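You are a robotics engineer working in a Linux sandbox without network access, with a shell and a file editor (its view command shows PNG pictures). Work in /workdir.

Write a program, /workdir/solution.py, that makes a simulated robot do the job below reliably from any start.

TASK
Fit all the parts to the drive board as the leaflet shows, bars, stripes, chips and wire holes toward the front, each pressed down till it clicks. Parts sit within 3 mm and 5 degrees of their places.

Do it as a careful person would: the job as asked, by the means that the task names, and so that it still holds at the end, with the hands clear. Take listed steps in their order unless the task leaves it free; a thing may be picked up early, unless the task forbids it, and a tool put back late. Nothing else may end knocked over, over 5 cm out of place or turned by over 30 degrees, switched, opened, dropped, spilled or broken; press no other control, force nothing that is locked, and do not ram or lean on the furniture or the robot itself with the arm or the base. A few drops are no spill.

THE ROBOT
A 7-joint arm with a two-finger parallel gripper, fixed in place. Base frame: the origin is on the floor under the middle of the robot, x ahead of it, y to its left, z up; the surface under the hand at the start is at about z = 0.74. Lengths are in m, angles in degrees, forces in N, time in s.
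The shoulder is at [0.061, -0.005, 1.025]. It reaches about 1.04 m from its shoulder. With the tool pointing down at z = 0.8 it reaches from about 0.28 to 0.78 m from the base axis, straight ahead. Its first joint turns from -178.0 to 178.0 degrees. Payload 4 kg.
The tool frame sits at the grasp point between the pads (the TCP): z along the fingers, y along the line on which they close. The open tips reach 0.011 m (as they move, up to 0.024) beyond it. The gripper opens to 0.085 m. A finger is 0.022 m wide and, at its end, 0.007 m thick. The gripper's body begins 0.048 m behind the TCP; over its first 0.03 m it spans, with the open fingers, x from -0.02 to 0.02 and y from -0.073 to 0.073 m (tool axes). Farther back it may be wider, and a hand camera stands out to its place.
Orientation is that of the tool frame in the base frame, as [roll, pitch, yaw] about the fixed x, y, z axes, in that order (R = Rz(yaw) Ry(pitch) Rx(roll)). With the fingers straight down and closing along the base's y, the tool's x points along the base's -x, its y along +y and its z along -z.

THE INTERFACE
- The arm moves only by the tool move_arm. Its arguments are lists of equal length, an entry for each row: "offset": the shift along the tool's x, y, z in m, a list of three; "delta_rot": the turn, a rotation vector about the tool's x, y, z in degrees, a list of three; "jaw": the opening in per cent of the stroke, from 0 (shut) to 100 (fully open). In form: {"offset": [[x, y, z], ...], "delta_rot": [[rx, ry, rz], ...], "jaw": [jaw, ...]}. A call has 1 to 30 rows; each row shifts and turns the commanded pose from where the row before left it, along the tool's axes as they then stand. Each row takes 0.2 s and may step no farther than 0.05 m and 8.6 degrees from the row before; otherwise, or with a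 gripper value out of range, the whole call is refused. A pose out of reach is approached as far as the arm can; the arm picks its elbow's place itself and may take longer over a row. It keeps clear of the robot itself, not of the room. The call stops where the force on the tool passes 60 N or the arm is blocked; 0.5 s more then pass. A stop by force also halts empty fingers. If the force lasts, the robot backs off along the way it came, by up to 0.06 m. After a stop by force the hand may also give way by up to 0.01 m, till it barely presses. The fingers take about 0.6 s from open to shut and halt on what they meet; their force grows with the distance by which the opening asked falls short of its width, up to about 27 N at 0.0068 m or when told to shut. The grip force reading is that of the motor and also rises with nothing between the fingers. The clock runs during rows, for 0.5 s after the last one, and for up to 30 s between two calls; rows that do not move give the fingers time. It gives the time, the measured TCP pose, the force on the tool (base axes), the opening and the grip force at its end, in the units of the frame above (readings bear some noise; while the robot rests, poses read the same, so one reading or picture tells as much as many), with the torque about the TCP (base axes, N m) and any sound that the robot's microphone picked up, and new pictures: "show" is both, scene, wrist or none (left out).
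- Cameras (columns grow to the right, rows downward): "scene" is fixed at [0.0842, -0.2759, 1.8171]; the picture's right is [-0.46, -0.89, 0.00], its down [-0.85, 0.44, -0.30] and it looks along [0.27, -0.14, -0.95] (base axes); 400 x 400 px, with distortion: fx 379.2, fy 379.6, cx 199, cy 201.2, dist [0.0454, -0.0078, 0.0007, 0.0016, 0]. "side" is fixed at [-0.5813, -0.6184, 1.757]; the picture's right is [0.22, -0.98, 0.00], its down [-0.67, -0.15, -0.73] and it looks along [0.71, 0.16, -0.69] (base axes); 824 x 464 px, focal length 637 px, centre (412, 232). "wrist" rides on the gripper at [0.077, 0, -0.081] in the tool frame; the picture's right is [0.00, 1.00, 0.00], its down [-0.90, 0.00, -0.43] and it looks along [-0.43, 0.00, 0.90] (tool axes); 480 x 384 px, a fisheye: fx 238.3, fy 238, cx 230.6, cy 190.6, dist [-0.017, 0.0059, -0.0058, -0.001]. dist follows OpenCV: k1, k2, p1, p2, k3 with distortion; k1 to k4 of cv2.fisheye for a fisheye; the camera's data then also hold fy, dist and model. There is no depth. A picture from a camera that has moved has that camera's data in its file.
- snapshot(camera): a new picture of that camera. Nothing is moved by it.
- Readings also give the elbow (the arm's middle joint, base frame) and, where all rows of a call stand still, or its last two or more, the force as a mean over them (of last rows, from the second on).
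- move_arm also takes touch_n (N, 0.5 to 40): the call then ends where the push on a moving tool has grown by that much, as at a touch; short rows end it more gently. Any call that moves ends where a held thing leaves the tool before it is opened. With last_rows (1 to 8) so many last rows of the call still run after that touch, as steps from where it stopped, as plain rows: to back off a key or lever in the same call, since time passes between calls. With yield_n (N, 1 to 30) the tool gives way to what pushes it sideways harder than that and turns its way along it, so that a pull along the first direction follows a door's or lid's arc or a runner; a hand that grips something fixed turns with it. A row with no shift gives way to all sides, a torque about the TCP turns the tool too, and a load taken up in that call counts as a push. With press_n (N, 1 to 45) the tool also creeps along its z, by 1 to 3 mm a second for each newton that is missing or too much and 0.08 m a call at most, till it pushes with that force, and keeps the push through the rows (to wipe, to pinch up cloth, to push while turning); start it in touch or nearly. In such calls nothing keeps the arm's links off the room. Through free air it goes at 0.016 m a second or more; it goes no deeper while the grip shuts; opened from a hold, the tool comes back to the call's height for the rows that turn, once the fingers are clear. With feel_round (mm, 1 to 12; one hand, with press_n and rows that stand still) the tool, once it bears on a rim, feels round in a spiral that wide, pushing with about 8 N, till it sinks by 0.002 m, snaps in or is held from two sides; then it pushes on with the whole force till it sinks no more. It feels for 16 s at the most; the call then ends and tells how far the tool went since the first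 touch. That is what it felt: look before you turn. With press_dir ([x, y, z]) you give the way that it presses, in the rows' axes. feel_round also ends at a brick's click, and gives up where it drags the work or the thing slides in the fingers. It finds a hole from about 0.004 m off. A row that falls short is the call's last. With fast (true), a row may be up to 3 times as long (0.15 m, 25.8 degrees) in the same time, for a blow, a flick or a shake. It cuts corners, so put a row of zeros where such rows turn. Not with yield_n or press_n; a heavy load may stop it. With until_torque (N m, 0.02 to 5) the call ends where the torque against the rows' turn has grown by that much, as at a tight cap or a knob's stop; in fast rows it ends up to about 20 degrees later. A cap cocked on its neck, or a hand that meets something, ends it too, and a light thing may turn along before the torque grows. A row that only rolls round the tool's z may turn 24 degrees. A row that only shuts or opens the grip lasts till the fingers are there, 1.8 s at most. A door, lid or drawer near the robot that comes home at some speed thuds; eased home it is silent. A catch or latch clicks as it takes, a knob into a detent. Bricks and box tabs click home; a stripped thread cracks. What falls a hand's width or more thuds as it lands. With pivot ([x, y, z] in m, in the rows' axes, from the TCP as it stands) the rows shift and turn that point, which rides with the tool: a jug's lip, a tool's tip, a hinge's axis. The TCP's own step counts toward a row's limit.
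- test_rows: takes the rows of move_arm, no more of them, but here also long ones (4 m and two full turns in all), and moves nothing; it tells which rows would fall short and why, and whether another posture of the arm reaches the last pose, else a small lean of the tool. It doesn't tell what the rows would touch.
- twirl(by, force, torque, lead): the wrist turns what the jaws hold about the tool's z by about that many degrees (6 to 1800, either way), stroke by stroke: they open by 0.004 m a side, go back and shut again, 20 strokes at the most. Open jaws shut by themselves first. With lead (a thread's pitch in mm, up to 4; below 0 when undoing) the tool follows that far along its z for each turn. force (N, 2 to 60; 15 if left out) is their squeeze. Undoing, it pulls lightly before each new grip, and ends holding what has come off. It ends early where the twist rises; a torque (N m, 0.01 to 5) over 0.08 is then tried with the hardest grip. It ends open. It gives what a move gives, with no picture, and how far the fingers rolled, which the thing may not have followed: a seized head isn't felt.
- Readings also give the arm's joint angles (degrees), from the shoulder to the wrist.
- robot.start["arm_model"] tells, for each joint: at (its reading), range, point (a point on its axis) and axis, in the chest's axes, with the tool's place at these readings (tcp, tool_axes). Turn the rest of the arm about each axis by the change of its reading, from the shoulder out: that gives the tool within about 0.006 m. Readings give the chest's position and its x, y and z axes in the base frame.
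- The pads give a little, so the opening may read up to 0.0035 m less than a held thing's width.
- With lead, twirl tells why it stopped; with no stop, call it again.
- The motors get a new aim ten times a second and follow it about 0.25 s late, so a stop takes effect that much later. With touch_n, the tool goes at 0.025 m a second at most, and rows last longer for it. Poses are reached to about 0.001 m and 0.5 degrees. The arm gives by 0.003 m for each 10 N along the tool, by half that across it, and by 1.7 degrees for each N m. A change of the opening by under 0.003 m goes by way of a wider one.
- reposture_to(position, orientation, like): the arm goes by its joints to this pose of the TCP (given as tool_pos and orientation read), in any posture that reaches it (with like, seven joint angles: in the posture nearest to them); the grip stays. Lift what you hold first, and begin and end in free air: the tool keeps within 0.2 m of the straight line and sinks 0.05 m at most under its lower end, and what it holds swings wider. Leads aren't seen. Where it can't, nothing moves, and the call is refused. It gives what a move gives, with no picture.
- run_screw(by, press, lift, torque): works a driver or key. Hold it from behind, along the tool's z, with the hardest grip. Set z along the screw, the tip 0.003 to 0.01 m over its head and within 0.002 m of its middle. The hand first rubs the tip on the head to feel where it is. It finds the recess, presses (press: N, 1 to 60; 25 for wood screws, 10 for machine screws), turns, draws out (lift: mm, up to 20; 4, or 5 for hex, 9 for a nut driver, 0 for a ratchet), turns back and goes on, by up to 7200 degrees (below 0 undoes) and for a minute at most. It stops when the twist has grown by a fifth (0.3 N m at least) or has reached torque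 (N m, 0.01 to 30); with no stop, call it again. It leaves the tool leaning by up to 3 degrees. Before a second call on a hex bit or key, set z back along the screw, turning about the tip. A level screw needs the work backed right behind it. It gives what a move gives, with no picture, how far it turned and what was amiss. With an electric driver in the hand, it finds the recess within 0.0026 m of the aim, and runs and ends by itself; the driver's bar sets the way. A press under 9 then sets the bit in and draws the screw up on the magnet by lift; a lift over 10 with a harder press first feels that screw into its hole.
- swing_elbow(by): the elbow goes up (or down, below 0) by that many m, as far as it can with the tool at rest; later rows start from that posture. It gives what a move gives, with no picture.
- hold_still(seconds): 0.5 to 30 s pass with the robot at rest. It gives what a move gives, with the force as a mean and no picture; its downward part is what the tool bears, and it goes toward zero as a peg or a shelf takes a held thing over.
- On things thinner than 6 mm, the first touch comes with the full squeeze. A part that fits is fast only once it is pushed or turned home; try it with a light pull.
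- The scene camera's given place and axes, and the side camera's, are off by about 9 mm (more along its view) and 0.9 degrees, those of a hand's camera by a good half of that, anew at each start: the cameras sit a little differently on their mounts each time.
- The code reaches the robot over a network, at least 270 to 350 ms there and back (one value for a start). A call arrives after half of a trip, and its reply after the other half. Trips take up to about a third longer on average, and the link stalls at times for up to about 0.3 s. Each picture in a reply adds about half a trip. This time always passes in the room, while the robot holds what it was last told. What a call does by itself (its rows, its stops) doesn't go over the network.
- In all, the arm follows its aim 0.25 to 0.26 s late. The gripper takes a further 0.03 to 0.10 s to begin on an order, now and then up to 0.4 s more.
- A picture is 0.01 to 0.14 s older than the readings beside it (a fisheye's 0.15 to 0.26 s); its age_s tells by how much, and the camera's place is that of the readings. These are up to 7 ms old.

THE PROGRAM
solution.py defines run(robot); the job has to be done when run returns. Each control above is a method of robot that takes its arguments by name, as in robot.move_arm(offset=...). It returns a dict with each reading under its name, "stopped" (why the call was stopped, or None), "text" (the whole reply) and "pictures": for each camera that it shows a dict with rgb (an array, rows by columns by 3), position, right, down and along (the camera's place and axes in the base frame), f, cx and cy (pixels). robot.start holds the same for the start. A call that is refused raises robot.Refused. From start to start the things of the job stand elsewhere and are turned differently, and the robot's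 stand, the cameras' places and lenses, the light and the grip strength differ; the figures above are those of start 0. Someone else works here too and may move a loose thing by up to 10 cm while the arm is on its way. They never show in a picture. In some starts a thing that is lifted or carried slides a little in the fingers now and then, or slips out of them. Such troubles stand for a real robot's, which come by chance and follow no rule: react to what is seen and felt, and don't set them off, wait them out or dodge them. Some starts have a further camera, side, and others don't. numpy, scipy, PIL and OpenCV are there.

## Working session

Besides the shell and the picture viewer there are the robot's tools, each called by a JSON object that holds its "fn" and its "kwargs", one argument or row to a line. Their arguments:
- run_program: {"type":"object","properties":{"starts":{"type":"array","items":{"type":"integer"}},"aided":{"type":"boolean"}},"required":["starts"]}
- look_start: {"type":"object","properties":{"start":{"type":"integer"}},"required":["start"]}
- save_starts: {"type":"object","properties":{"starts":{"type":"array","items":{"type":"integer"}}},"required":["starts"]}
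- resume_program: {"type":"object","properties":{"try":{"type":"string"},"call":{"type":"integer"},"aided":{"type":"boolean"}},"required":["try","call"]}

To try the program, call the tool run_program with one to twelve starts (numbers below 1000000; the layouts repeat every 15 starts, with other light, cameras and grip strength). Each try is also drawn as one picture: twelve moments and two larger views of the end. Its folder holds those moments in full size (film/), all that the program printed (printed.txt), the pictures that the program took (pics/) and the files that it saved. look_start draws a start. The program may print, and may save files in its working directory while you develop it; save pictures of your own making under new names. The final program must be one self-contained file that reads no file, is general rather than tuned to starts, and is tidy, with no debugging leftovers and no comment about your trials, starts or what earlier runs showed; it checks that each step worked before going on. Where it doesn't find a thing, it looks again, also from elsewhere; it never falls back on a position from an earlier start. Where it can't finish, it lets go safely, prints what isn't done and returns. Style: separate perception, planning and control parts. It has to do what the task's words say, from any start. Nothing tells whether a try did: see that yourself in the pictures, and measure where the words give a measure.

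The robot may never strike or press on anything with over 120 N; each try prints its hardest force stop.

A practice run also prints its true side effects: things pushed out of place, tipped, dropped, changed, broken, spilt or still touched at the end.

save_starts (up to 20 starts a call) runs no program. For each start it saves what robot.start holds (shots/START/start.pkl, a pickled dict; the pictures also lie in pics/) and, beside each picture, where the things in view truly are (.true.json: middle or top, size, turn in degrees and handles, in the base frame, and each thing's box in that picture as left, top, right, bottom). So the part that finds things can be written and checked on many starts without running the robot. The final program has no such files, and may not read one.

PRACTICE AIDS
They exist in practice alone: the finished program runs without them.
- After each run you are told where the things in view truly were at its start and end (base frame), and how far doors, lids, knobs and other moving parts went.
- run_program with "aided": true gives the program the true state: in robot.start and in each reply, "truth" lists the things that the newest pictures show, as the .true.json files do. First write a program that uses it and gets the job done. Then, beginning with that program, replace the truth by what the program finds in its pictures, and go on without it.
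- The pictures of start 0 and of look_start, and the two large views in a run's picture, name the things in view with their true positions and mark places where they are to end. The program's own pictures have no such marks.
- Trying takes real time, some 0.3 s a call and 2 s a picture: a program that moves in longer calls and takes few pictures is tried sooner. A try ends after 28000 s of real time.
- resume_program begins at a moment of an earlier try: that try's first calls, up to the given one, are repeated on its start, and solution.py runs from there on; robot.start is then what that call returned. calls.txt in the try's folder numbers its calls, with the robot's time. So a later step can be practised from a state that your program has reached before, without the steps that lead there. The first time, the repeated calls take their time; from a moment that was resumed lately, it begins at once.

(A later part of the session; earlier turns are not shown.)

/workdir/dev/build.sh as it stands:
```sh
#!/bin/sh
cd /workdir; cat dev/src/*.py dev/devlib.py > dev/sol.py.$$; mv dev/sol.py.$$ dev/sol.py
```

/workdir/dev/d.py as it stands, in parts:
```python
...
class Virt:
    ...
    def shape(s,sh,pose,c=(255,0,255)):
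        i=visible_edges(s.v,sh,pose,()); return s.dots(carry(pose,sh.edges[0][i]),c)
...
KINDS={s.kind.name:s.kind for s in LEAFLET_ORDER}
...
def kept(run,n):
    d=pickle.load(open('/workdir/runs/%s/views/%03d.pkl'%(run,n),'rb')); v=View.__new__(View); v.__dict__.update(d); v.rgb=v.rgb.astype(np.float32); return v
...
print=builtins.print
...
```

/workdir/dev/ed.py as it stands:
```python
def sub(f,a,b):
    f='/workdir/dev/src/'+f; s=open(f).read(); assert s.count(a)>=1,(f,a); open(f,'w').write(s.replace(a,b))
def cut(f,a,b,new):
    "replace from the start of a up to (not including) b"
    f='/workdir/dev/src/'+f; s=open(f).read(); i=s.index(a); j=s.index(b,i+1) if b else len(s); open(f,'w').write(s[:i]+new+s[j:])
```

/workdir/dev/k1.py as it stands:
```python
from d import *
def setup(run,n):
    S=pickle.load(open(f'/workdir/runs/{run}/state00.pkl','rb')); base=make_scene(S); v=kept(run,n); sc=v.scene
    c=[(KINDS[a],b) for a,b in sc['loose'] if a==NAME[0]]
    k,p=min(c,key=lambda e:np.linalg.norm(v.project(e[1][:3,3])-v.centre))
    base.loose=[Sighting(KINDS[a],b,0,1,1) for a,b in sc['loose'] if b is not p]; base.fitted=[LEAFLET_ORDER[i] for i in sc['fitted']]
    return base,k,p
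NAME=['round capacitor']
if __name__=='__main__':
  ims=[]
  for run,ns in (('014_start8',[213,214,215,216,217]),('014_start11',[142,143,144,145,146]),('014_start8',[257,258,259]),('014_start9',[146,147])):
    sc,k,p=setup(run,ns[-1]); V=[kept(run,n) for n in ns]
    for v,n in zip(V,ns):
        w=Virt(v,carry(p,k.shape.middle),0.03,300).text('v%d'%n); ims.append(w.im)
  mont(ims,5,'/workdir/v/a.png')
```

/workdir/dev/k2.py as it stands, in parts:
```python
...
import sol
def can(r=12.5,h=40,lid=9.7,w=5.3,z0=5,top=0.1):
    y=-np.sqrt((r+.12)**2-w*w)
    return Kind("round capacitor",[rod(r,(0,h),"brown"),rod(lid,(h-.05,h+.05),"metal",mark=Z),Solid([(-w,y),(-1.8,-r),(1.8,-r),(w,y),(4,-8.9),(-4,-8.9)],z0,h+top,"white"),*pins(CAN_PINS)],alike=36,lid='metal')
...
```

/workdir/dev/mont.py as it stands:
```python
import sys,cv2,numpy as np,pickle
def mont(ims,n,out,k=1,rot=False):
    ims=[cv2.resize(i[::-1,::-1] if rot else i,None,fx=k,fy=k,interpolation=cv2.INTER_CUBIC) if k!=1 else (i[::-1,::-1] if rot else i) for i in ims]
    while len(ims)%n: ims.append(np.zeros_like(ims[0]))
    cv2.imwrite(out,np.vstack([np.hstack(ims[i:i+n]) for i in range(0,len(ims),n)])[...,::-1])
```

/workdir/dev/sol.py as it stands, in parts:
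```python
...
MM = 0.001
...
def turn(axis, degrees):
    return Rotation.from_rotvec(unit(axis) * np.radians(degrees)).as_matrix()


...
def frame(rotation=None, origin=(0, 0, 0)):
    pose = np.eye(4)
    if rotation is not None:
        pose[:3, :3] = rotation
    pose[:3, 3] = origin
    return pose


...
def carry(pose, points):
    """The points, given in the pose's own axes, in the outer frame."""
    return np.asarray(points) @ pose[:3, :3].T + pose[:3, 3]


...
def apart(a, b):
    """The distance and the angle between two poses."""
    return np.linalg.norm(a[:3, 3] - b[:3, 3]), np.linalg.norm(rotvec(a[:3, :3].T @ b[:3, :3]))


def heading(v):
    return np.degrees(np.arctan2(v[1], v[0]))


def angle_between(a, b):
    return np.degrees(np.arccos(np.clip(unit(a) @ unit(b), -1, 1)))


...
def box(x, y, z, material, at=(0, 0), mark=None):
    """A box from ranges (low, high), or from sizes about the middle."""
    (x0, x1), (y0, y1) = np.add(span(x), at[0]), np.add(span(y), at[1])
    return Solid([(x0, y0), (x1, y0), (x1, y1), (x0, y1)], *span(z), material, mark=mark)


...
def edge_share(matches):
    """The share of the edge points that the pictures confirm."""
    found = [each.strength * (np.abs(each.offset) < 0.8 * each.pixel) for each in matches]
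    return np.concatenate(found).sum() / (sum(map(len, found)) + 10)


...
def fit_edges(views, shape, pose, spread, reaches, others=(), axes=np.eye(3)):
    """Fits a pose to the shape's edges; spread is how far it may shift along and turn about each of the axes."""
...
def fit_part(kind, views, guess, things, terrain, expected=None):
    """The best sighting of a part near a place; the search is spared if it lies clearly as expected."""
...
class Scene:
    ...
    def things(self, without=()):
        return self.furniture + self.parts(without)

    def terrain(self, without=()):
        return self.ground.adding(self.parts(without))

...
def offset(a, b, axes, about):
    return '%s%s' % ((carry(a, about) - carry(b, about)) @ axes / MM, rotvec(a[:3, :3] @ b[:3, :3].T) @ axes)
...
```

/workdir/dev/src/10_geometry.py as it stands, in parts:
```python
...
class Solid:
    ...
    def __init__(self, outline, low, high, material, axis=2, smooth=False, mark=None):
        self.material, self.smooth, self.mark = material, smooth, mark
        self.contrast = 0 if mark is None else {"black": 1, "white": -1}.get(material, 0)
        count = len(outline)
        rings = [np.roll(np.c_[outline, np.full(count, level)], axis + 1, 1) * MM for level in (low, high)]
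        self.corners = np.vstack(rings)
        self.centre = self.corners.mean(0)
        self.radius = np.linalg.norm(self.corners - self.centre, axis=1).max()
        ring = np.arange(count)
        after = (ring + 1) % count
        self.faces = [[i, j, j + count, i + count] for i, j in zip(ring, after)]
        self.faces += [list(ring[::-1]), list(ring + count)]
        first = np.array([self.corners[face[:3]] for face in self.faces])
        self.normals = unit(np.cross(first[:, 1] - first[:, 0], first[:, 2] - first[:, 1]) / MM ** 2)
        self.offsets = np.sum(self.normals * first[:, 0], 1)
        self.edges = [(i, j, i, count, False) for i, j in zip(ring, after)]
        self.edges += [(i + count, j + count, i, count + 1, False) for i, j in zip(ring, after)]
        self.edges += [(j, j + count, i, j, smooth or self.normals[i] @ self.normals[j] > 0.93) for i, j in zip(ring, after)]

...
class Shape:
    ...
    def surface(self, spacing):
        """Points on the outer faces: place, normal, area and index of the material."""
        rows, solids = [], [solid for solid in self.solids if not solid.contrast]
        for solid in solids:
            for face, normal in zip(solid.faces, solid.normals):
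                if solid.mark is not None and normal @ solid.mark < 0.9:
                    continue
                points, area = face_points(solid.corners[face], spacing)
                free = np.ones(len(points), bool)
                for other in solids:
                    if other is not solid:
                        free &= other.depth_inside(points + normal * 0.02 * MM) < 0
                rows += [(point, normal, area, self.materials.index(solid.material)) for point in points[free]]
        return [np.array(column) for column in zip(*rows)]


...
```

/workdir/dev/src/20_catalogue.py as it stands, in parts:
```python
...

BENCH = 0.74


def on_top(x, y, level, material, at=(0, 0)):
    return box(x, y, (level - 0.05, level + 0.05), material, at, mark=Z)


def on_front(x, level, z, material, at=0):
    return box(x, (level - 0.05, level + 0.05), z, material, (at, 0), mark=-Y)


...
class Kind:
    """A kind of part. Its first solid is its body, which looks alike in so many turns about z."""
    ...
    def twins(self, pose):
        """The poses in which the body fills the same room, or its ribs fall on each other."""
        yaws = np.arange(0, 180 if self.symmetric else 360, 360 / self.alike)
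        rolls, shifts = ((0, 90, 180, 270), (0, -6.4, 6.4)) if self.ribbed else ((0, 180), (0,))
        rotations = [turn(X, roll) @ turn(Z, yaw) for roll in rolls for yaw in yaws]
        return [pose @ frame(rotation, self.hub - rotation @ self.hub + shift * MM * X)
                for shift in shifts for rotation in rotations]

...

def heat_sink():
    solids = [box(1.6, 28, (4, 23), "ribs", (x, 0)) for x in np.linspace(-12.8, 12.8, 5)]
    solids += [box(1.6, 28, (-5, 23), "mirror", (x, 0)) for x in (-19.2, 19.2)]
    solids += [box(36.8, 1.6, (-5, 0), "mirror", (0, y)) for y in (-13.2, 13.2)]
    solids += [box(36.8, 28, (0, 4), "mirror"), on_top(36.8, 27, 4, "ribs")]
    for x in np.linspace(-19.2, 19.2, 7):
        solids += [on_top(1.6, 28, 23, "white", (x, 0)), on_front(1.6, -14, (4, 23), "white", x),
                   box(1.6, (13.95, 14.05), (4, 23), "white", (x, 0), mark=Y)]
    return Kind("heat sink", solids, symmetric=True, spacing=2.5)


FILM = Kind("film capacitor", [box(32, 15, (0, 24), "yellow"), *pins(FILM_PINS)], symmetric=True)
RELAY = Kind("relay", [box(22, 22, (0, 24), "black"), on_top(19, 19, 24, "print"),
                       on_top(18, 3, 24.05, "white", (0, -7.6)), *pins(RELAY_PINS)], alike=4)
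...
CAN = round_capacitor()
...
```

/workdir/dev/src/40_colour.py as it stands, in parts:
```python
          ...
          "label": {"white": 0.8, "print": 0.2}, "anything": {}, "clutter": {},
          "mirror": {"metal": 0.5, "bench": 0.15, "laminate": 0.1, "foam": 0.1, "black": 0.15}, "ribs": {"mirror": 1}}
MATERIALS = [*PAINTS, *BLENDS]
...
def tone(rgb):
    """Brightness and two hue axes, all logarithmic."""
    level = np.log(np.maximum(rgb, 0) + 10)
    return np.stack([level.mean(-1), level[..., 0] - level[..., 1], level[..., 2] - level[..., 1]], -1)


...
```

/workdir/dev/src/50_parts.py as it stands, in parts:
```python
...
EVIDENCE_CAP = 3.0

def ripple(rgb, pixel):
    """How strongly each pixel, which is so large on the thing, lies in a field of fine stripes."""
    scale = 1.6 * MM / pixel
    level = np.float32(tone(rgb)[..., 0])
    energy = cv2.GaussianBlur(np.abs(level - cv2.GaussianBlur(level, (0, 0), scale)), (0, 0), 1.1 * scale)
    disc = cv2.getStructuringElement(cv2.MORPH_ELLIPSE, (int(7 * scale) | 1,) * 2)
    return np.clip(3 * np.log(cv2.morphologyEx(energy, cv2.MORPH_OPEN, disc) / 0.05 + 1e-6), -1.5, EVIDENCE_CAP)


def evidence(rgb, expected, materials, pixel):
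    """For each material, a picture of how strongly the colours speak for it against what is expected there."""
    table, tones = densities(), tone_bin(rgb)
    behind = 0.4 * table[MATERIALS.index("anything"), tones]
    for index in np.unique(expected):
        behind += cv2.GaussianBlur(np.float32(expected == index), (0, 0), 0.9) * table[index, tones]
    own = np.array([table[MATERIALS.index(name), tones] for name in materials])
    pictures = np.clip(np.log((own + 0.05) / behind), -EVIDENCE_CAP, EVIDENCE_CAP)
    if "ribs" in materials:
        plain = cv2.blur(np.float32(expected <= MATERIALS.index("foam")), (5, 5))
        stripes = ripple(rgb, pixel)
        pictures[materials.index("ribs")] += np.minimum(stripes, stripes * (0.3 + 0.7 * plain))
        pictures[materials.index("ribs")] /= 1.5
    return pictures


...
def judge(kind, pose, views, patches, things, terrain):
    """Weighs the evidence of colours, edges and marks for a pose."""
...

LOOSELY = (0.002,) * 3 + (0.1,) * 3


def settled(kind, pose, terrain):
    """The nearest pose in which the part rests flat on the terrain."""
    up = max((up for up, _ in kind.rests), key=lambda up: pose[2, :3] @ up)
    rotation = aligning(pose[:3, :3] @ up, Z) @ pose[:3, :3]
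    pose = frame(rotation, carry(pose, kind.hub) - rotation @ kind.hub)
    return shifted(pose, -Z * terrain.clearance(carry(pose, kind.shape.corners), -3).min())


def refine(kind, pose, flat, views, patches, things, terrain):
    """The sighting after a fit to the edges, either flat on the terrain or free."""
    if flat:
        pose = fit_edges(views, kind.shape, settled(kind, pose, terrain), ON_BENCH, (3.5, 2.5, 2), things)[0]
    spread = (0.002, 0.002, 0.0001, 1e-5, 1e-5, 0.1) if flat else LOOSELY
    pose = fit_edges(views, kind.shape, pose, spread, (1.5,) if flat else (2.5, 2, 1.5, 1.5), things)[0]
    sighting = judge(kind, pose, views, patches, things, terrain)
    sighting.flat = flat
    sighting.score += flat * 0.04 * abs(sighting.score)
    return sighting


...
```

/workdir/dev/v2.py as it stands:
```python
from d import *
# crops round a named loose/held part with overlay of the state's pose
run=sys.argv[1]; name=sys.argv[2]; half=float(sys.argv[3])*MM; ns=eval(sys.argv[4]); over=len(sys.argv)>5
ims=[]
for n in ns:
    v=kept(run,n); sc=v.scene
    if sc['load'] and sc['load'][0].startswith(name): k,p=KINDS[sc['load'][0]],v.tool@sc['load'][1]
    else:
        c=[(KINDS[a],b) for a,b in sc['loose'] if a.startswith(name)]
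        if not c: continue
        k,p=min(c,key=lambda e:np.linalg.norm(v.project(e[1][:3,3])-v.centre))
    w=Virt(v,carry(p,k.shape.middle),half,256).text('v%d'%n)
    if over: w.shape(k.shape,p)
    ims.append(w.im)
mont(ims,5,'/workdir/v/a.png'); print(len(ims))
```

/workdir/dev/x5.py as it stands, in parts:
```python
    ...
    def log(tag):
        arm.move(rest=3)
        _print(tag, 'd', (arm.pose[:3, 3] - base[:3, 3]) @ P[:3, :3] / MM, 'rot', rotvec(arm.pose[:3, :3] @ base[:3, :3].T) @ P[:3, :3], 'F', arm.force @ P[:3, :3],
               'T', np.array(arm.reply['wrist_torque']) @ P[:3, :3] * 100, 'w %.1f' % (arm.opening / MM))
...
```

View /workdir/v/a.png

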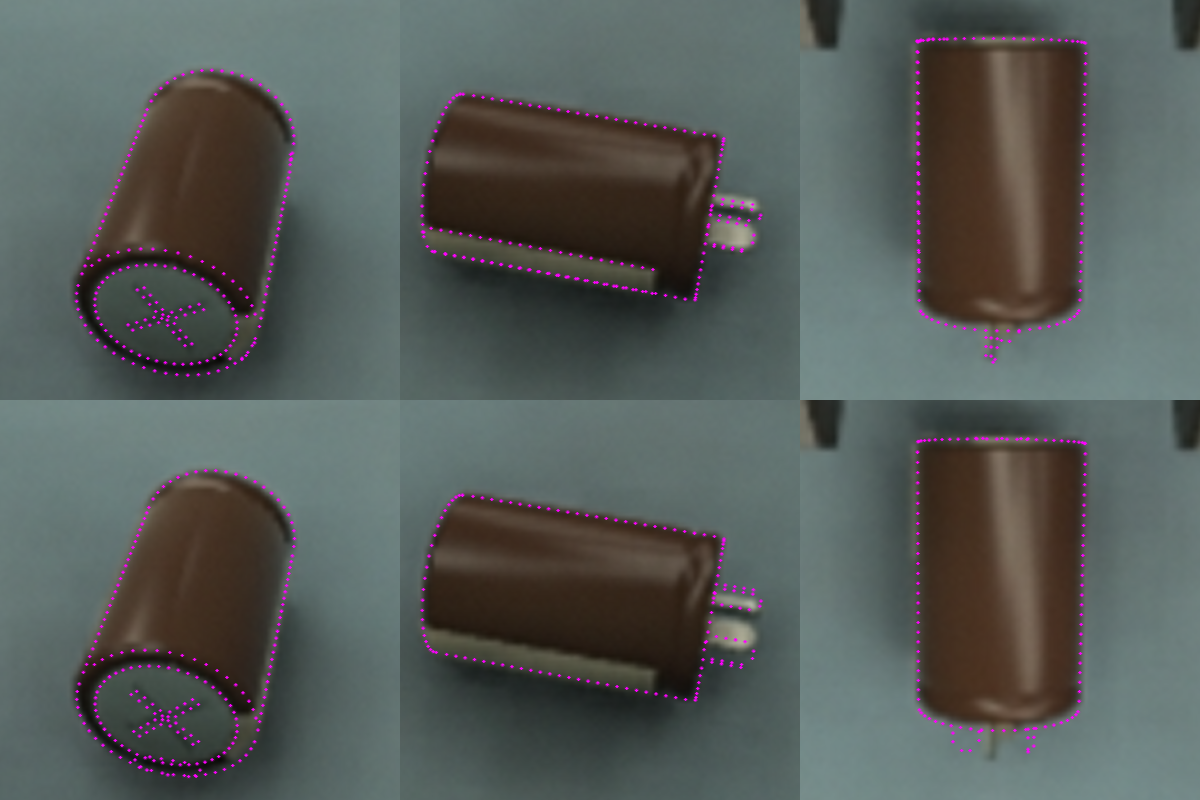

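```bash
cd /workdir/dev && python3 - <<'E'
from ed import *
sub('50_parts.py','''    up = max((up for up, _ in kind.rests), key=lambda up: pose[2, :3] @ up)
''','''    up = max((up for up, _ in kind.rests), key=lambda up: pose[2, :3] @ up)
    if rolls(kind, pose):
        up = pose[2, :3] * (1, 1, 0)
''')
sub('50_parts.py','''def settled(''','''def rolls(kind, pose):
    return kind is CAN and abs(pose[2, 2]) < 0.5


def settled(''')
cut('50_parts.py','''    if flat:
        pose = fit_edges(views''','''    sighting = judge(kind, pose, views, patches, things, terrain)
    sighting.flat''','''    if flat:
        pose = settled(kind, pose, terrain)
        spread, axes = (0.005, 0.005, 0.0001, 0.1 if rolls(kind, pose) else 1e-5, 1e-5, 0.1), turn(Z, heading(pose[:3, 2]))
        pose = fit_edges(views, kind.shape, pose, spread, (3.5, 2.5, 2, 1.5), things, axes)[0]
    else:
        pose = fit_edges(views, kind.shape, pose, (0.002,) * 3 + (0.1,) * 3, (2.5, 2, 1.5, 1.5), things)[0]
''')
sub('50_parts.py','''LOOSELY = (0.002,) * 3 + (0.1,) * 3


''','')
E
sed -i 's/^def can(/LOOSELY=(0.002,)*3+(0.1,)*3\ndef can(/' k2.py
grep -n "heat sink" ../runs/014_start9/trace.txt | cut -c1-190; grep "orange" ../runs/014_start0/trace.txt | cut -c1-190;  python3 v2.py 014_start9 heat 40 '[104,105,106,107,108,112,113,114,115,116,117,121,122,126,127,128,129,132,133,134]' o | tail -1
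```

```text
258:1442.5 c757 v103 ===== 15 heat sink cpu 148
259:1449.1 c762 v104 see heat sink 1 at [ 54. 114.  24.] tilt 34 col 0.50 edge 0.37 top 1582 front inf moved [ 2.4 -0.5  1.8][-33.7   3.6  16.6]
260:1461.2 c767 v105 see heat sink 1 at [ 54. 109.  22.] tilt 0 flat col 0.39 edge 0.34 top 167 front inf moved [-5.1  0.5 -1.7][  5.2  47.7 156.1]
261:1488.8 c781 v108 parts 4 of 4 sought ['heat sink']
262:1488.8 c781 v108 >> Setback: the heat sink is not where it was.
263:1502.8 c785 v109 see heat sink 1 at [ 59. 112.  22.] tilt 22 col 0.37 edge 0.74 top 2799 front inf moved [-1.1 -5.8  3.8][-2.5  3.2 -0.9]
264:1510.5 c789 v110 see heat sink 2 at [ 58. 112.  23.] tilt 23 col 0.42 edge 0.53 top 4255 front inf moved [0.2 0.8 1.1][ 1.6  0.7 -1. ]
265:1523.6 c794 v111 see heat sink 1 at [ 52. 111.  22.] tilt 0 flat col 0.40 edge 0.51 top 3142 front inf moved [-1.7  5.9 -1. ][ -33.3   13.8 -175.1]
266:1531.4 c798 v112 see heat sink 1 at [ 57. 113.  14.] tilt 90 flat col 0.27 edge 0.49 top 238 front inf moved [ 2.4 -5.  -8.2][-118.3   27.1 -120.6]
267:1543.2 c803 v113 see heat sink 1 at [ 55. 107.  23.] tilt 14 col 0.37 edge 0.39 top 1971 front inf moved [-6.6  2.1  9.3][119.1 -39.6  96. ]
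268:1543.2 c803 v113 plan heat sink x w40 lean 6>15 gaps 6.0 6.0 cost 1.1 FINAL
269:1554.5 c808 v114 see heat sink 1 at [ 56. 118.  22.] tilt 10 col 0.70 edge 0.63 top 3547 front inf moved [11.  -0.7 -1. ][ -32.7    7.5 -161.3]
270:1554.5 c808 v114 >> Setback: the heat sink lies otherwise than it seemed.
271:1563.6 c813 v115 see heat sink 1 at [ 56. 115.  14.] tilt 0 flat col 0.49 edge 0.38 top 1387 front inf moved [-2.9 -0.7 -8.2][-2.4 -9.7 11. ]
272:1572.2 c817 v116 see heat sink 1 at [ 52. 111.  22.] tilt 0 flat col 0.42 edge 0.48 top 3101 front inf moved [-3.7  4.4  8.1][  0.    0.  -10.4]
273:1580.0 c821 v117 see heat sink 1 at [ 56. 114.  14.] tilt 0 flat col 0.34 edge 0.33 top 309 front inf moved [ 3.3 -4.5 -8.2][  -0.    -0.  -172.1]
274:1598.3 c833 v120 parts 4 of 4 sought ['heat sink']
275:1598.3 c833 v120 >> Setback: the heat sink is not where it was.
276:1608.8 c837 v121 see heat sink 1 at [ 55. 115.  23.] tilt 21 col 0.63 edge 0.66 top 3926 front inf moved [ 1.7 -1.1  4.5][-0.2 -2.2 -0.3]
277:1615.8 c841 v122 see heat sink 2 at [ 55. 115.  14.] tilt 0 flat col 0.42 edge 0.34 top 4123 front inf moved [ 0.4 -0.  -8.9][ -7.  -19.6   0.5]
278:1637.2 c853 v125 parts 4 of 4 sought ['heat sink']
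279:1637.2 c853 v125 >> Setback: the heat sink is not where it was.
280:1651.4 c857 v126 see heat sink 1 at [ 51. 107.  22.] tilt 0 flat col 0.60 edge 0.42 top 2345 front inf moved [-2.7  2.2  0.2][-0.   0.  15.5]
281:1664.9 c862 v127 see heat sink 1 at [ 55. 112.  21.] tilt 21 col 0.49 edge 0.63 top 2207 front inf moved [ 4.8 -4.2 -1.3][ 7.1 19.3 -2.1]
282:1674.4 c866 v128 see heat sink 1 at [ 55. 117.  23.] tilt 37 col 0.51 edge 0.26 top 1488 front inf moved [4.8 0.1 2.1][ 57.6  36.5 163.9]
283:1694.1 c878 v131 parts 4 of 4 sought ['heat sink']
284:1694.1 c878 v131 >> Setback: the heat sink is not where it was.
285:1706.5 c882 v132 see heat sink 1 at [ 52. 111.  22.] tilt 19 col 0.60 edge 0.74 top 4456 front inf moved [-1.6  1.5  1.3][ -76.4   18.1 -161.4]
286:1715.4 c886 v133 see heat sink 2 at [ 53. 112.  20.] tilt 21 col 0.46 edge 0.69 top 8844 front inf moved [ 0.3 -0.4 -1.6][-0.4  2.7  0.5]
287:1715.4 c886 v133 plan heat sink x w40 lean 2>23 gaps 6.0 6.0 cost 1.2 FINAL
288:1723.7 c891 v134 see heat sink 3 at [ 53. 112.  20.] tilt 23 col 0.45 edge 0.57 top 10360 front inf moved [ 0.4 -0.3 -0.5][ 0.2  1.1 -0.6]
1971.0 c1104 v243 ===== 4 orange fuse cpu 322
1979.0 c1109 v244 see orange fuse 1 at [328. 132.   4.] tilt 90 flat col 0.91 edge 0.83 top 1900 front inf moved [-0.2  0.5 -0. ][-0.   0.   0.3]
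1986.5 c1113 v245 see orange fuse 2 at [327. 132.   4.] tilt 90 flat col 0.84 edge 0.82 top 3130 front inf moved [ 0.   0.  -0.1][ 0.  -0.  -0.1]
1986.5 c1113 v245 plan orange fuse rough w22 lean -30>-30 gaps 6.0 6.0 cost 13.9 
2003.6 c1119 v246 see orange fuse 3 at [327. 132.   4.] tilt 90 flat col 0.84 edge 0.80 top 3482 front inf moved [0. 0. 0.][-0.   0.  -0.1]
2041.1 c1140 v247 see orange fuse 1 at [-402. -258.    4.] tilt 90 flat col 0.84 edge 0.82 top 2547 front inf moved [-1.3 -0.9  0. ][-0.3  0.  -0.7]
2047.8 c1144 v248 see orange fuse 2 at [-402. -258.    4.] tilt 87 col 0.65 edge 0.81 top 4676 front inf moved [ 0.1 -0.1  0.2][-2.4 -1.8  0.3]
2047.8 c1144 v248 plan orange fuse x w28 lean -42>45 gaps 6.0 2.5 cost 5.0 FINAL
2054.9 c1149 v249 see orange fuse 1 at [-407. -254.    7.] tilt 85 col 0.28 edge 0.35 top 231 front inf moved [6.  0.6 3. ][  0.5 -22.7 -75.5]
2054.9 c1149 v249 >> Setback: the orange fuse lies otherwise than it seemed.
2062.7 c1154 v250 see orange fuse 1 at [-402. -258.    4.] tilt 90 flat col 0.71 edge 0.77 top 2144 front inf moved [-6.2 -0.4 -3.2][ 2.7 22.6 75.8]
2070.7 c1158 v251 see orange fuse 2 at [-402. -258.    4.] tilt 90 flat col 0.76 edge 0.78 top 4634 front inf moved [ 0.2 -0.2  0.1][-0.   0.   0.2]
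2070.7 c1158 v251 plan orange fuse x w28 lean -45>45 gaps 6.0 2.5 cost 5.1 FINAL
2080.0 c1163 v252 see orange fuse 1 at [-403. -260.    5.] tilt 70 col 0.26 edge 0.21 top 337 front inf moved [-1.5  1.6  0.7][-13.5 -14.3  -1.4]
2100.6 c1176 v255 parts 16 of 16 sought ['orange fuse', 'purple card', 'ring inductor']
2100.6 c1176 v255 >> Setback: the orange fuse is not where it was.
2109.3 c1180 v256 see orange fuse 1 at [-403. -259.    4.] tilt 90 flat col 0.83 edge 0.82 top 2577 front inf moved [-0.1  0.5  0.1][-0.   0.  -0.2]
2116.8 c1184 v257 see orange fuse 2 at [-403. -259.    4.] tilt 90 flat col 0.71 edge 0.78 top 4384 front inf moved [-0.1 -0.   0. ][ 0. -0. -0.]
2116.8 c1184 v257 plan orange fuse x w28 lean 45>-45 gaps 6.0 2.5 cost 5.4 FINAL
2127.5 c1189 v258 see orange fuse 3 at [-403. -259.    4.] tilt 90 flat col 0.64 edge 0.76 top 6262 front inf moved [ 0.  0. -0.][-0.  0. -0.]
16
```

View /workdir/v/a.png

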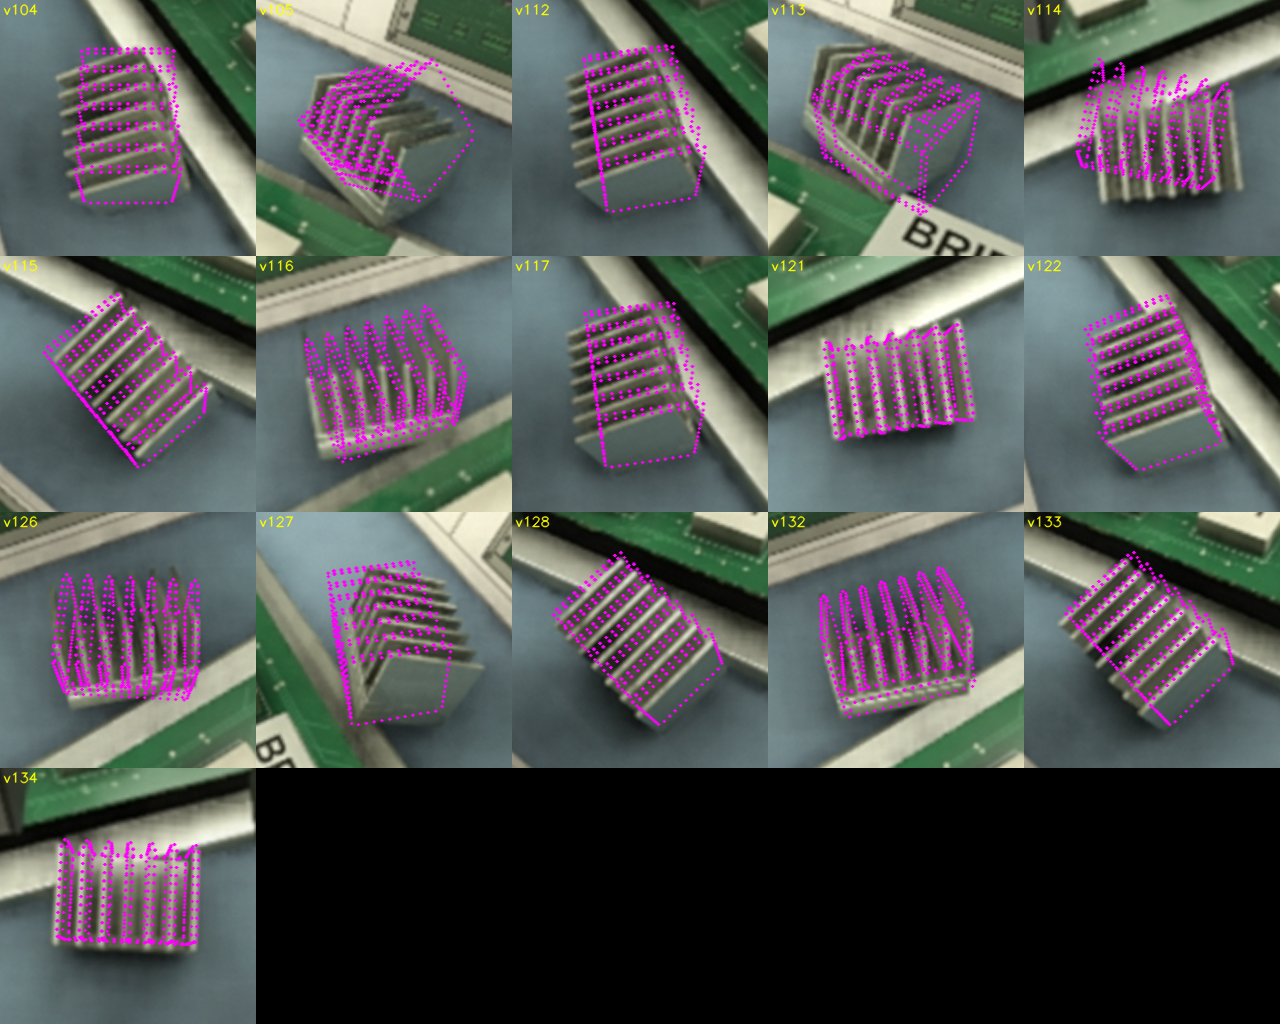

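```bash
cd /workdir/dev && grep "heat sink" ../runs/014_start{0,8,11}/trace.txt | cut -c1-190 | sed 's/..\/runs\/014_//' | head -30; cat > k4.py <<'E'
from d import *
import k1,sol
k1.NAME[0]='heat sink'; K=KINDS['heat sink']
def sym(p,q):
    return min((np.linalg.norm(carry(p,K.shape.middle)-carry(q,K.shape.middle))/MM,apart(p@frame(turn(Z,a)),q)[1]) for a in (0,180))
SETS=[('014_start9',[104,105,109,110,111,112,113,115,116,121,122,126,127,128,132,133],134)]
if len(sys.argv)>1: SETS+=eval(sys.argv[1])
for run,ns,ref in SETS:
    sc,k,p=k1.setup(run,ref); th,T=sc.things(),sc.terrain(); V=[kept(run,n) for n in ns]
    s=fit_part(K,V[:10],carry(p,K.shape.middle),th,T,p); P=s.pose; print('ref',sym(P,p),s.edges,s.colour,angle_between(P[:3,2],Z))
    rng=np.random.default_rng(0)
    for m in (1,2,3):
        out=[]; t0=time.process_time()
        for i in range(len(V)-m+1):
            s=fit_part(K,V[i:i+m],carry(P,K.shape.middle)+rng.normal(size=3)*0.003,th,T); e=sym(s.pose,P)
            r=fit_part(K,V[i:i+m],carry(P,K.shape.middle),th,T,P) if e[0]>2.5 or e[1]>5 else None
            out.append('ok' if r is None else '[%.0f %.0f e%.2f s%.0f vs e%.2f s%.0f]'%(*e,s.edges,s.score,r.edges,r.score))
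        print(m,'%.1fs'%((time.process_time()-t0)/len(out)),*out,flush=True)
E
OMP_NUM_THREADS=1 python3 k4.py 2>&1 | tail | cut -c1-520
```

```text
start0/trace.txt:5851.7 c3356 v765 see heat sink 1 at [ 59. 110.  22.] tilt 19 col 0.46 edge 0.63 top 3766 front inf moved [0.6 1.5 7.6][ 14.6 -14.8 143.2]
start0/trace.txt:5860.4 c3360 v766 see heat sink 1 at [ 60. 108.  23.] tilt 12 col 0.35 edge 0.77 top 2657 front inf moved [-2.   1.3  0.8][-4.8 -3.9  0.8]
start0/trace.txt:5873.5 c3365 v767 see heat sink 1 at [ 56. 109.  21.] tilt 9 col 0.33 edge 0.53 top 2776 front inf moved [ 3.2  2.  -2.1][ 25.9 -15.3 172.9]
start0/trace.txt:5887.2 c3370 v768 see heat sink 2 at [ 57. 111.  19.] tilt 9 col 0.38 edge 0.59 top 4635 front inf moved [ 0.5 -2.2 -1.6][ -21.9   11.4 -174.4]
start0/trace.txt:5897.3 c3374 v769 see heat sink 3 at [ 57. 111.  19.] tilt 11 col 0.40 edge 0.56 top 8470 front inf moved [-0.1  0.2 -0.1][2.4 0.1 0.5]
start0/trace.txt:5897.3 c3374 v769 plan heat sink y w28 lean -11>-15 gaps 6.0 6.0 cost 0.7 
start0/trace.txt:5910.9 c3379 v770 see heat sink 4 at [ 57. 110.  19.] tilt 10 col 0.40 edge 0.58 top 11897 front inf moved [-0.2 -0.1  0.2][ 19.8 -25.  176.8]
start0/trace.txt:5910.9 c3379 v770 >> Setback: the heat sink lies otherwise than it seemed.
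start0/trace.txt:5970.2 c3405 v776 see heat sink 1 at [ 58. 108.  22.] tilt 12 col 0.43 edge 0.69 top 3028 front inf moved [-2.4  1.2  2.7][0.7 1.8 0.2]
start0/trace.txt:5982.8 c3410 v777 see heat sink 1 at [ 55. 109.  22.] tilt 13 col 0.35 edge 0.74 top 3481 front inf moved [2.7 1.2 0.1][ 1.1  0.5 -0. ]
start0/trace.txt:5996.2 c3415 v778 see heat sink 2 at [ 58. 110.  20.] tilt 16 col 0.35 edge 0.45 top 3604 front inf moved [-0.7 -2.4 -1.9][ 4.7 -0.7 -1.2]
start0/trace.txt:6005.1 c3419 v779 see heat sink 3 at [ 58. 110.  20.] tilt 12 col 0.38 edge 0.55 top 9049 front inf moved [-0.3  0.2 -0.2][-4.8 -0.4  0.6]
start0/trace.txt:6015.6 c3423 v780 see heat sink 4 at [ 58. 110.  20.] tilt 12 col 0.39 edge 0.54 top 12909 front inf moved [ 0.   0.2 -0.1][-0.   0.2  0.4]
start0/trace.txt:6015.6 c3423 v780 plan heat sink y w28 lean -10>-15 gaps 6.0 6.0 cost 0.8 
start0/trace.txt:6030.8 c3428 v781 see heat sink 5 at [ 58. 110.  20.] tilt 11 col 0.37 edge 0.58 top 11406 front inf moved [-0.  -0.3  0.2][-0.7 -0.4 -0.2]
start0/trace.txt:7701.6 c4453 v1025 ===== 15 heat sink cpu 1181
start0/trace.txt:7710.0 c4458 v1026 see heat sink 1 at [-212. -197.   17.] tilt 0 col 0.60 edge 0.82 top 3603 front inf moved [-0.4 -0.2  1.6][0.1 0.4 0.1]
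start0/trace.txt:7716.9 c4462 v1027 see heat sink 2 at [-212. -199.   14.] tilt 0 flat col 0.55 edge 0.61 top 6364 front inf moved [-0.6  1.5 -2.9][-0.1 -0.   0.1]
start0/trace.txt:7716.9 c4462 v1027 plan heat sink x w40 lean 0>-0 gaps 6.0 6.0 cost 0.7 FINAL
start0/trace.txt:7727.6 c4467 v1028 see heat sink 3 at [-213. -199.   15.] tilt 2 col 0.60 edge 0.63 top 9667 front inf moved [0.  0.3 0.7][0.7 1.7 0. ]
start8/trace.txt:2267.6 c1215 v205 ===== 15 heat sink cpu 223
start8/trace.txt:2275.0 c1220 v206 see heat sink 1 at [  27. -145.   17.] tilt 0 col 0.60 edge 0.87 top 3638 front inf moved [-1.  -0.5  3.2][ 0.2 -0.1 -0.6]
start8/trace.txt:2282.5 c1224 v207 see heat sink 1 at [  25. -143.   17.] tilt 1 col 0.58 edge 0.71 top 5398 front inf moved [ 3.4 -0.1  0.2][-0.7 -0.2  0. ]
start8/trace.txt:2290.7 c1228 v208 see heat sink 1 at [  26. -143.   14.] tilt 0 flat col 0.44 edge 0.53 top 2289 front inf moved [-1.1 -0.2 -3.2][0.5 0.3 0.7]
start8/trace.txt:2298.4 c1232 v209 see heat sink 2 at [  26. -145.   14.] tilt 0 flat col 0.54 edge 0.57 top 7106 front inf moved [-1.1  0.9 -0. ][-0.   0.  -1.1]
start8/trace.txt:2308.0 c1236 v210 see heat sink 3 at [  26. -145.   14.] tilt 0 flat col 0.51 edge 0.61 top 10656 front inf moved [ 0.  0. -0.][-0.   0.   0.1]
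start8/trace.txt:2308.0 c1236 v210 plan heat sink x w40 lean -0>0 gaps 6.0 6.0 cost 0.7 FINAL
start8/trace.txt:2318.9 c1241 v211 see heat sink 4 at [  26. -145.   14.] tilt 0 flat col 0.53 edge 0.58 top 15017 front inf moved [ 0.2 -0.1  0. ][ 0.  -0.   0.2]
start11/trace.txt:1660.9 c872 v129 ===== 15 heat sink cpu 189
start11/trace.txt:1667.9 c877 v130 see heat sink 1 at [ 108. -129.   17.] tilt 0 col 0.58 edge 0.68 top 4438 front inf moved [1.6 0.8 3. ][-0.4  0.1  0.4]
ref (np.float64(1.5839447059832716), np.float64(0.3651017511807373)) 0.5732448940382714 0.4451156571913517 21.810663207086023
1 1.3s [6 39 e0.33 s7168 vs e0.82 s11260] [9 53 e0.25 s7374 vs e0.63 s10586] [4 28 e0.44 s9367 vs e0.74 s10228] [1 14 e0.71 s8518 vs e0.86 s8501] [4 22 e0.52 s6926 vs e0.60 s5939] [7 26 e0.48 s6716 vs e0.81 s8759] [8 63 e0.32 s8110 vs e0.62 s11711] [5 14 e0.53 s10135 vs e0.81 s10180] [4 22 e0.48 s6751 vs e0.48 s6847] [6 13 e0.57 s8446 vs e0.70 s8602] [10 68 e0.34 s5283 vs e0.84 s9074] [3 3 e0.72 s12452 vs e0.72 s13130] ok [8 22 e0.35 s6569 vs e0.88 s9920] [6 22 e0.42 s10280 vs e0.71 s13895] [9 36 e0.40 s6237 vs e0.
2 2.0s [3 39 e0.29 s9194 vs e0.64 s21661] [5 24 e0.27 s9050 vs e0.63 s20382] [6 21 e0.37 s11765 vs e0.62 s16412] ok [7 24 e0.26 s6232 vs e0.61 s14610] [7 89 e0.22 s8453 vs e0.66 s20448] [1 7 e0.37 s10956 vs e0.63 s20835] [1 23 e0.39 s11495 vs e0.62 s14284] ok [6 23 e0.31 s7766 vs e0.64 s16942] ok ok [2 7 e0.47 s16709 vs e0.62 s22371] [1 13 e0.48 s15513 vs e0.71 s23443] [4 28 e0.30 s11020 vs e0.68 s23119]
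3 3.8s [6 45 e0.30 s16519 vs e0.64 s31574] [5 22 e0.29 s13136 vs e0.61 s27033] [3 24 e0.36 s14172 vs e0.55 s21575] [2 9 e0.37 s11447 vs e0.59 s21240] [4 22 e0.33 s14608 vs e0.60 s25530] [4 36 e0.30 s14576 vs e0.66 s30132] [1 5 e0.46 s21211 vs e0.56 s25255] [2 6 e0.42 s19202 vs e0.52 s21721] ok ok ok ok [4 19 e0.32 s19915 vs e0.59 s34567] ok
```

```bash
cd /workdir/dev && cat > k5.py <<'E'
from d import *
import k1,sol
k1.NAME[0]='heat sink'
def sink(p=6.4,t=1.6,L=28,H=23,base=4,skirt=5):
    W=3*p
    solids = [box(t, L, (base, H), "ribs", (x, 0)) for x in np.linspace(-2*p, 2*p, 5)]
    solids += [box(t, L, (-skirt, H), "mirror", (x, 0)) for x in (-W, W)]
    solids += [box(2*W-t, 1.6, (-skirt, 0), "mirror", (0, y)) for y in (-L/2+.8, L/2-.8)]
    solids += [box(2*W-t, L, (0, base), "mirror"), on_top(2*W-t, L-1, base, "ribs")]
    for x in np.linspace(-W, W, 7):
        solids += [on_top(t, L, H, "white", (x, 0)), on_front(t, -L/2, (base, H), "white", x), box(t, (L/2-.05, L/2+.05), (base, H), "white", (x, 0), mark=Y)]
    return Kind("heat sink", solids, symmetric=True, spacing=2.5)
SETS=[('014_start9',[104,105,109,110,111,112,113,115,116,121],134),('014_start8',[206,207,208,209,210],211),('014_start11',[130,131,132],132),('014_start0',[776,777,778,779,780],781),('014_start0',[1026,1027,1028],1028)]
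D=[]
for run,ns,ref in SETS:
    sc,k,p=k1.setup(run,ref); D.append((sc.things(),p,[kept(run,n) for n in ns]))
def test(show=False,**k):
    K=sink(**k); sh=[]
    for th,p,V in D:
        pose,found=fit_edges(V,K.shape,p,(0.002,)*3+(0.1,)*3,(4,3,2,1.5,1.5),th); sh.append(edge_share(found))
        if show: print('%.2f'%sh[-1],offset(pose,p,p[:3,:3],K.shape.middle),'lowest %.1f'%((carry(pose,K.shape.corners)[:,2].min()-BENCH)/MM))
    return round(float(np.mean(sh)),3)
cur=dict(p=6.4,t=1.6,L=28,H=23,base=4,skirt=5); best=test(True,**cur); print(best)
for it in range(2):
  for k,st in dict(H=1,p=0.08,L=0.5,t=0.25,skirt=0.7,base=0.7).items():
    for sg in (1,-1):
        while True:
            c=dict(cur); c[k]=round(c[k]+sg*st/(1+it),3); s=test(**c)
            if s<=best: break
            cur,best=c,s
  print(cur,best,flush=True)
test(True,**cur)
E
OMP_NUM_THREADS=1 python3 k5.py 2>&1 | tail -16 | cut -c1-200
```

```text
0.58 [-0.555 -1.175 -0.818][ 0.476  0.144 -0.082] lowest 0.4
0.60 [-0.101  0.083  0.451][ 0.902  1.408 -0.122] lowest -0.1
0.54 [0.293 0.318 0.083][ 0.86  -1.097  0.171] lowest -0.2
0.56 [0.054 0.125 0.056][-0.259 -0.316  0.112] lowest 1.1
0.63 [ 0.146 -0.137  0.704][ 0.526 -1.838  0.075] lowest 0.3
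0.581
{'p': 6.56, 't': 1.85, 'L': 29.0, 'H': 23, 'base': 4, 'skirt': 5} 0.721
{'p': 6.56, 't': 1.725, 'L': 29.0, 'H': 23, 'base': 4, 'skirt': 4.65} 0.728
0.71 [-0.247 -1.807 -1.141][ 0.493 -1.919 -0.306] lowest 0.6
0.77 [0.158 0.2   0.284][-0.06   0.034  0.164] lowest 0.8
0.69 [0.067 0.417 0.054][-0.087  0.202 -0.342] lowest 0.6
0.68 [ 0.095 -0.244 -0.205][-0.487  0.749 -0.099] lowest 0.7
0.78 [0.036 0.448 0.   ][ 0.09  -0.21  -0.152] lowest 0.6
```

```bash
cd /workdir/dev && grep -h -A6 "plan heat sink" ../runs/014_start*/trace.txt | grep closed | cut -c1-80; python3 - <<'E'
from ed import *
cut('20_catalogue.py','def heat_sink():','FILM = Kind','''def heat_sink():
    fins = RIB_PITCH * np.arange(-3, 4)
    solids = [box(1.7, 29, (4, 23), "ribs", (x, 0)) for x in fins[1:-1]]
    solids += [box(1.7, 29, (-5, 23), "mirror", (x, 0)) for x in fins[::6]]
    solids += [box(37.6, 1.6, (-5, 0), "mirror", (0, y)) for y in (-13.7, 13.7)]
    solids += [box(37.6, 29, (0, 4), "mirror"), on_top(37.6, 28, 4, "ribs")]
    for x in fins:
        solids += [on_top(1.7, 29, 23, "crest", (x, 0)), on_front(1.7, -14.5, (4, 23), "crest", x),
                   box(1.7, (14.45, 14.55), (4, 23), "crest", (x, 0), mark=Y)]
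    return Kind("heat sink", solids, symmetric=True, spacing=2.5)


''')
sub('20_catalogue.py','BENCH = 0.74\n','BENCH = 0.74\nRIB_PITCH = 6.56\n')
sub('20_catalogue.py','(0, -6.4, 6.4)','(0, -RIB_PITCH, RIB_PITCH)')
sub('10_geometry.py','{"black": 1, "white": -1}','{"black": 1, "white": -1, "crest": -1}')
sub('10_geometry.py','[solid for solid in self.solids if not solid.contrast]','[solid for solid in self.solids if not solid.contrast or solid.material == "crest"]')
sub('40_colour.py',''', "ribs": {"mirror": 1}}''',''',
          "ribs": {"mirror": 1}, "crest": {"mirror": 1}}''')
cut('50_parts.py','def ripple','def evidence','''def ripple(rgb, pixel):
    """For pixels that are so large on the thing: the evidence for a field of fine stripes, and for a bright line."""
    scale = 1.6 * MM / pixel
    level = np.float32(tone(rgb)[..., 0])
    ridges = level - cv2.GaussianBlur(level, (0, 0), scale)
    energy = cv2.GaussianBlur(np.abs(ridges), (0, 0), 1.1 * scale)
    disc = cv2.getStructuringElement(cv2.MORPH_ELLIPSE, (int(7 * scale) | 1,) * 2)
    stripes = np.clip(3 * np.log(cv2.morphologyEx(energy, cv2.MORPH_OPEN, disc) / 0.05 + 1e-6), -1.5, EVIDENCE_CAP)
    return stripes, CREST * np.tanh(ridges / CSOFT)


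CREST, CSOFT, CRIB = 6, 0.15, 0.3


''')
cut('50_parts.py','''        stripes = ripple(rgb, pixel)''','''    return pictures''','''        stripes, ridges = ripple(rgb, pixel)
        ribbed = (pictures[materials.index("ribs")] + np.minimum(stripes, stripes * (0.3 + 0.7 * plain))) / 1.5
        pictures[materials.index("ribs")] = ribbed - CRIB * ridges
        if "crest" in materials:
            pictures[materials.index("crest")] = ribbed + ridges
''')
E
sed -i 's/^for run,ns,ref in SETS:/sol.CREST,sol.CSOFT,sol.CRIB=eval(os.environ.get("C","6,.15,.3"))\nfor run,ns,ref in SETS:/; s/for m in (1,2,3)/for m in (1,2)/' k4.py
(OMP_NUM_THREADS=1 C=6,.15,0 python3 k4.py 2>&1 | tail | cut -c1-420 >/tmp/a.txt &  OMP_NUM_THREADS=1 C=4,.15,.3 python3 k4.py 2>&1 | tail | cut -c1-420; wait; cat /tmp/a.txt)
```

```text
6043.2 c3433 v781 closed 28.9 28.0 [ 0.1 -0.1  0.2] 26.5
7736.3 c4472 v1028 closed 41.2 40.0 [-0.3  0.1  0.1] 26.8
1698.7 c891 v132 closed 41.3 40.0 [-0.   0.   0.1] 26.8
2332.2 c1246 v211 closed 40.9 40.0 [ 0.1 -0.2  0.1] 27.1
1735.8 c896 v134 closed 41.1 40.0 [0.1 0.  0.2] 23.6
ref (np.float64(2.168332287347522), np.float64(2.013430059537745)) 0.7114350889585133 0.7183671602226667 21.809279432097583
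1 0.8s ok ok ok ok ok ok [2 90 e0.55 s16420 vs e0.68 s19114] ok ok [2 8 e0.62 s11520 vs e0.68 s12238] ok ok ok ok ok ok
2 1.7s ok ok ok ok [9 14 e0.40 s14661 vs e0.69 s22419] [4 11 e0.47 s21619 vs e0.74 s32396] ok [5 15 e0.55 s21349 vs e0.66 s24604] [1 7 e0.57 s20196 vs e0.59 s19695] ok ok ok ok ok ok
ref (np.float64(2.1708813283801223), np.float64(2.012332969559682)) 0.7117374676053572 0.788993746493093 21.817516305997597
1 0.8s ok ok [6 25 e0.49 s14398 vs e0.82 s17661] ok [6 50 e0.46 s8065 vs e0.60 s9070] [1 6 e0.79 s14337 vs e0.83 s14675] [2 90 e0.55 s17811 vs e0.68 s20457] ok ok ok [2 9 e0.81 s15371 vs e0.83 s15109] ok ok ok [1 8 e0.62 s18017 vs e0.73 s19500] ok
2 1.7s ok ok ok ok [4 23 e0.36 s11619 vs e0.69 s23371] ok ok ok [1 10 e0.52 s20004 vs e0.59 s21158] ok [4 1 e0.59 s26093 vs e0.76 s33112] ok [2 12 e0.49 s26040 vs e0.74 s37262] ok ok
```

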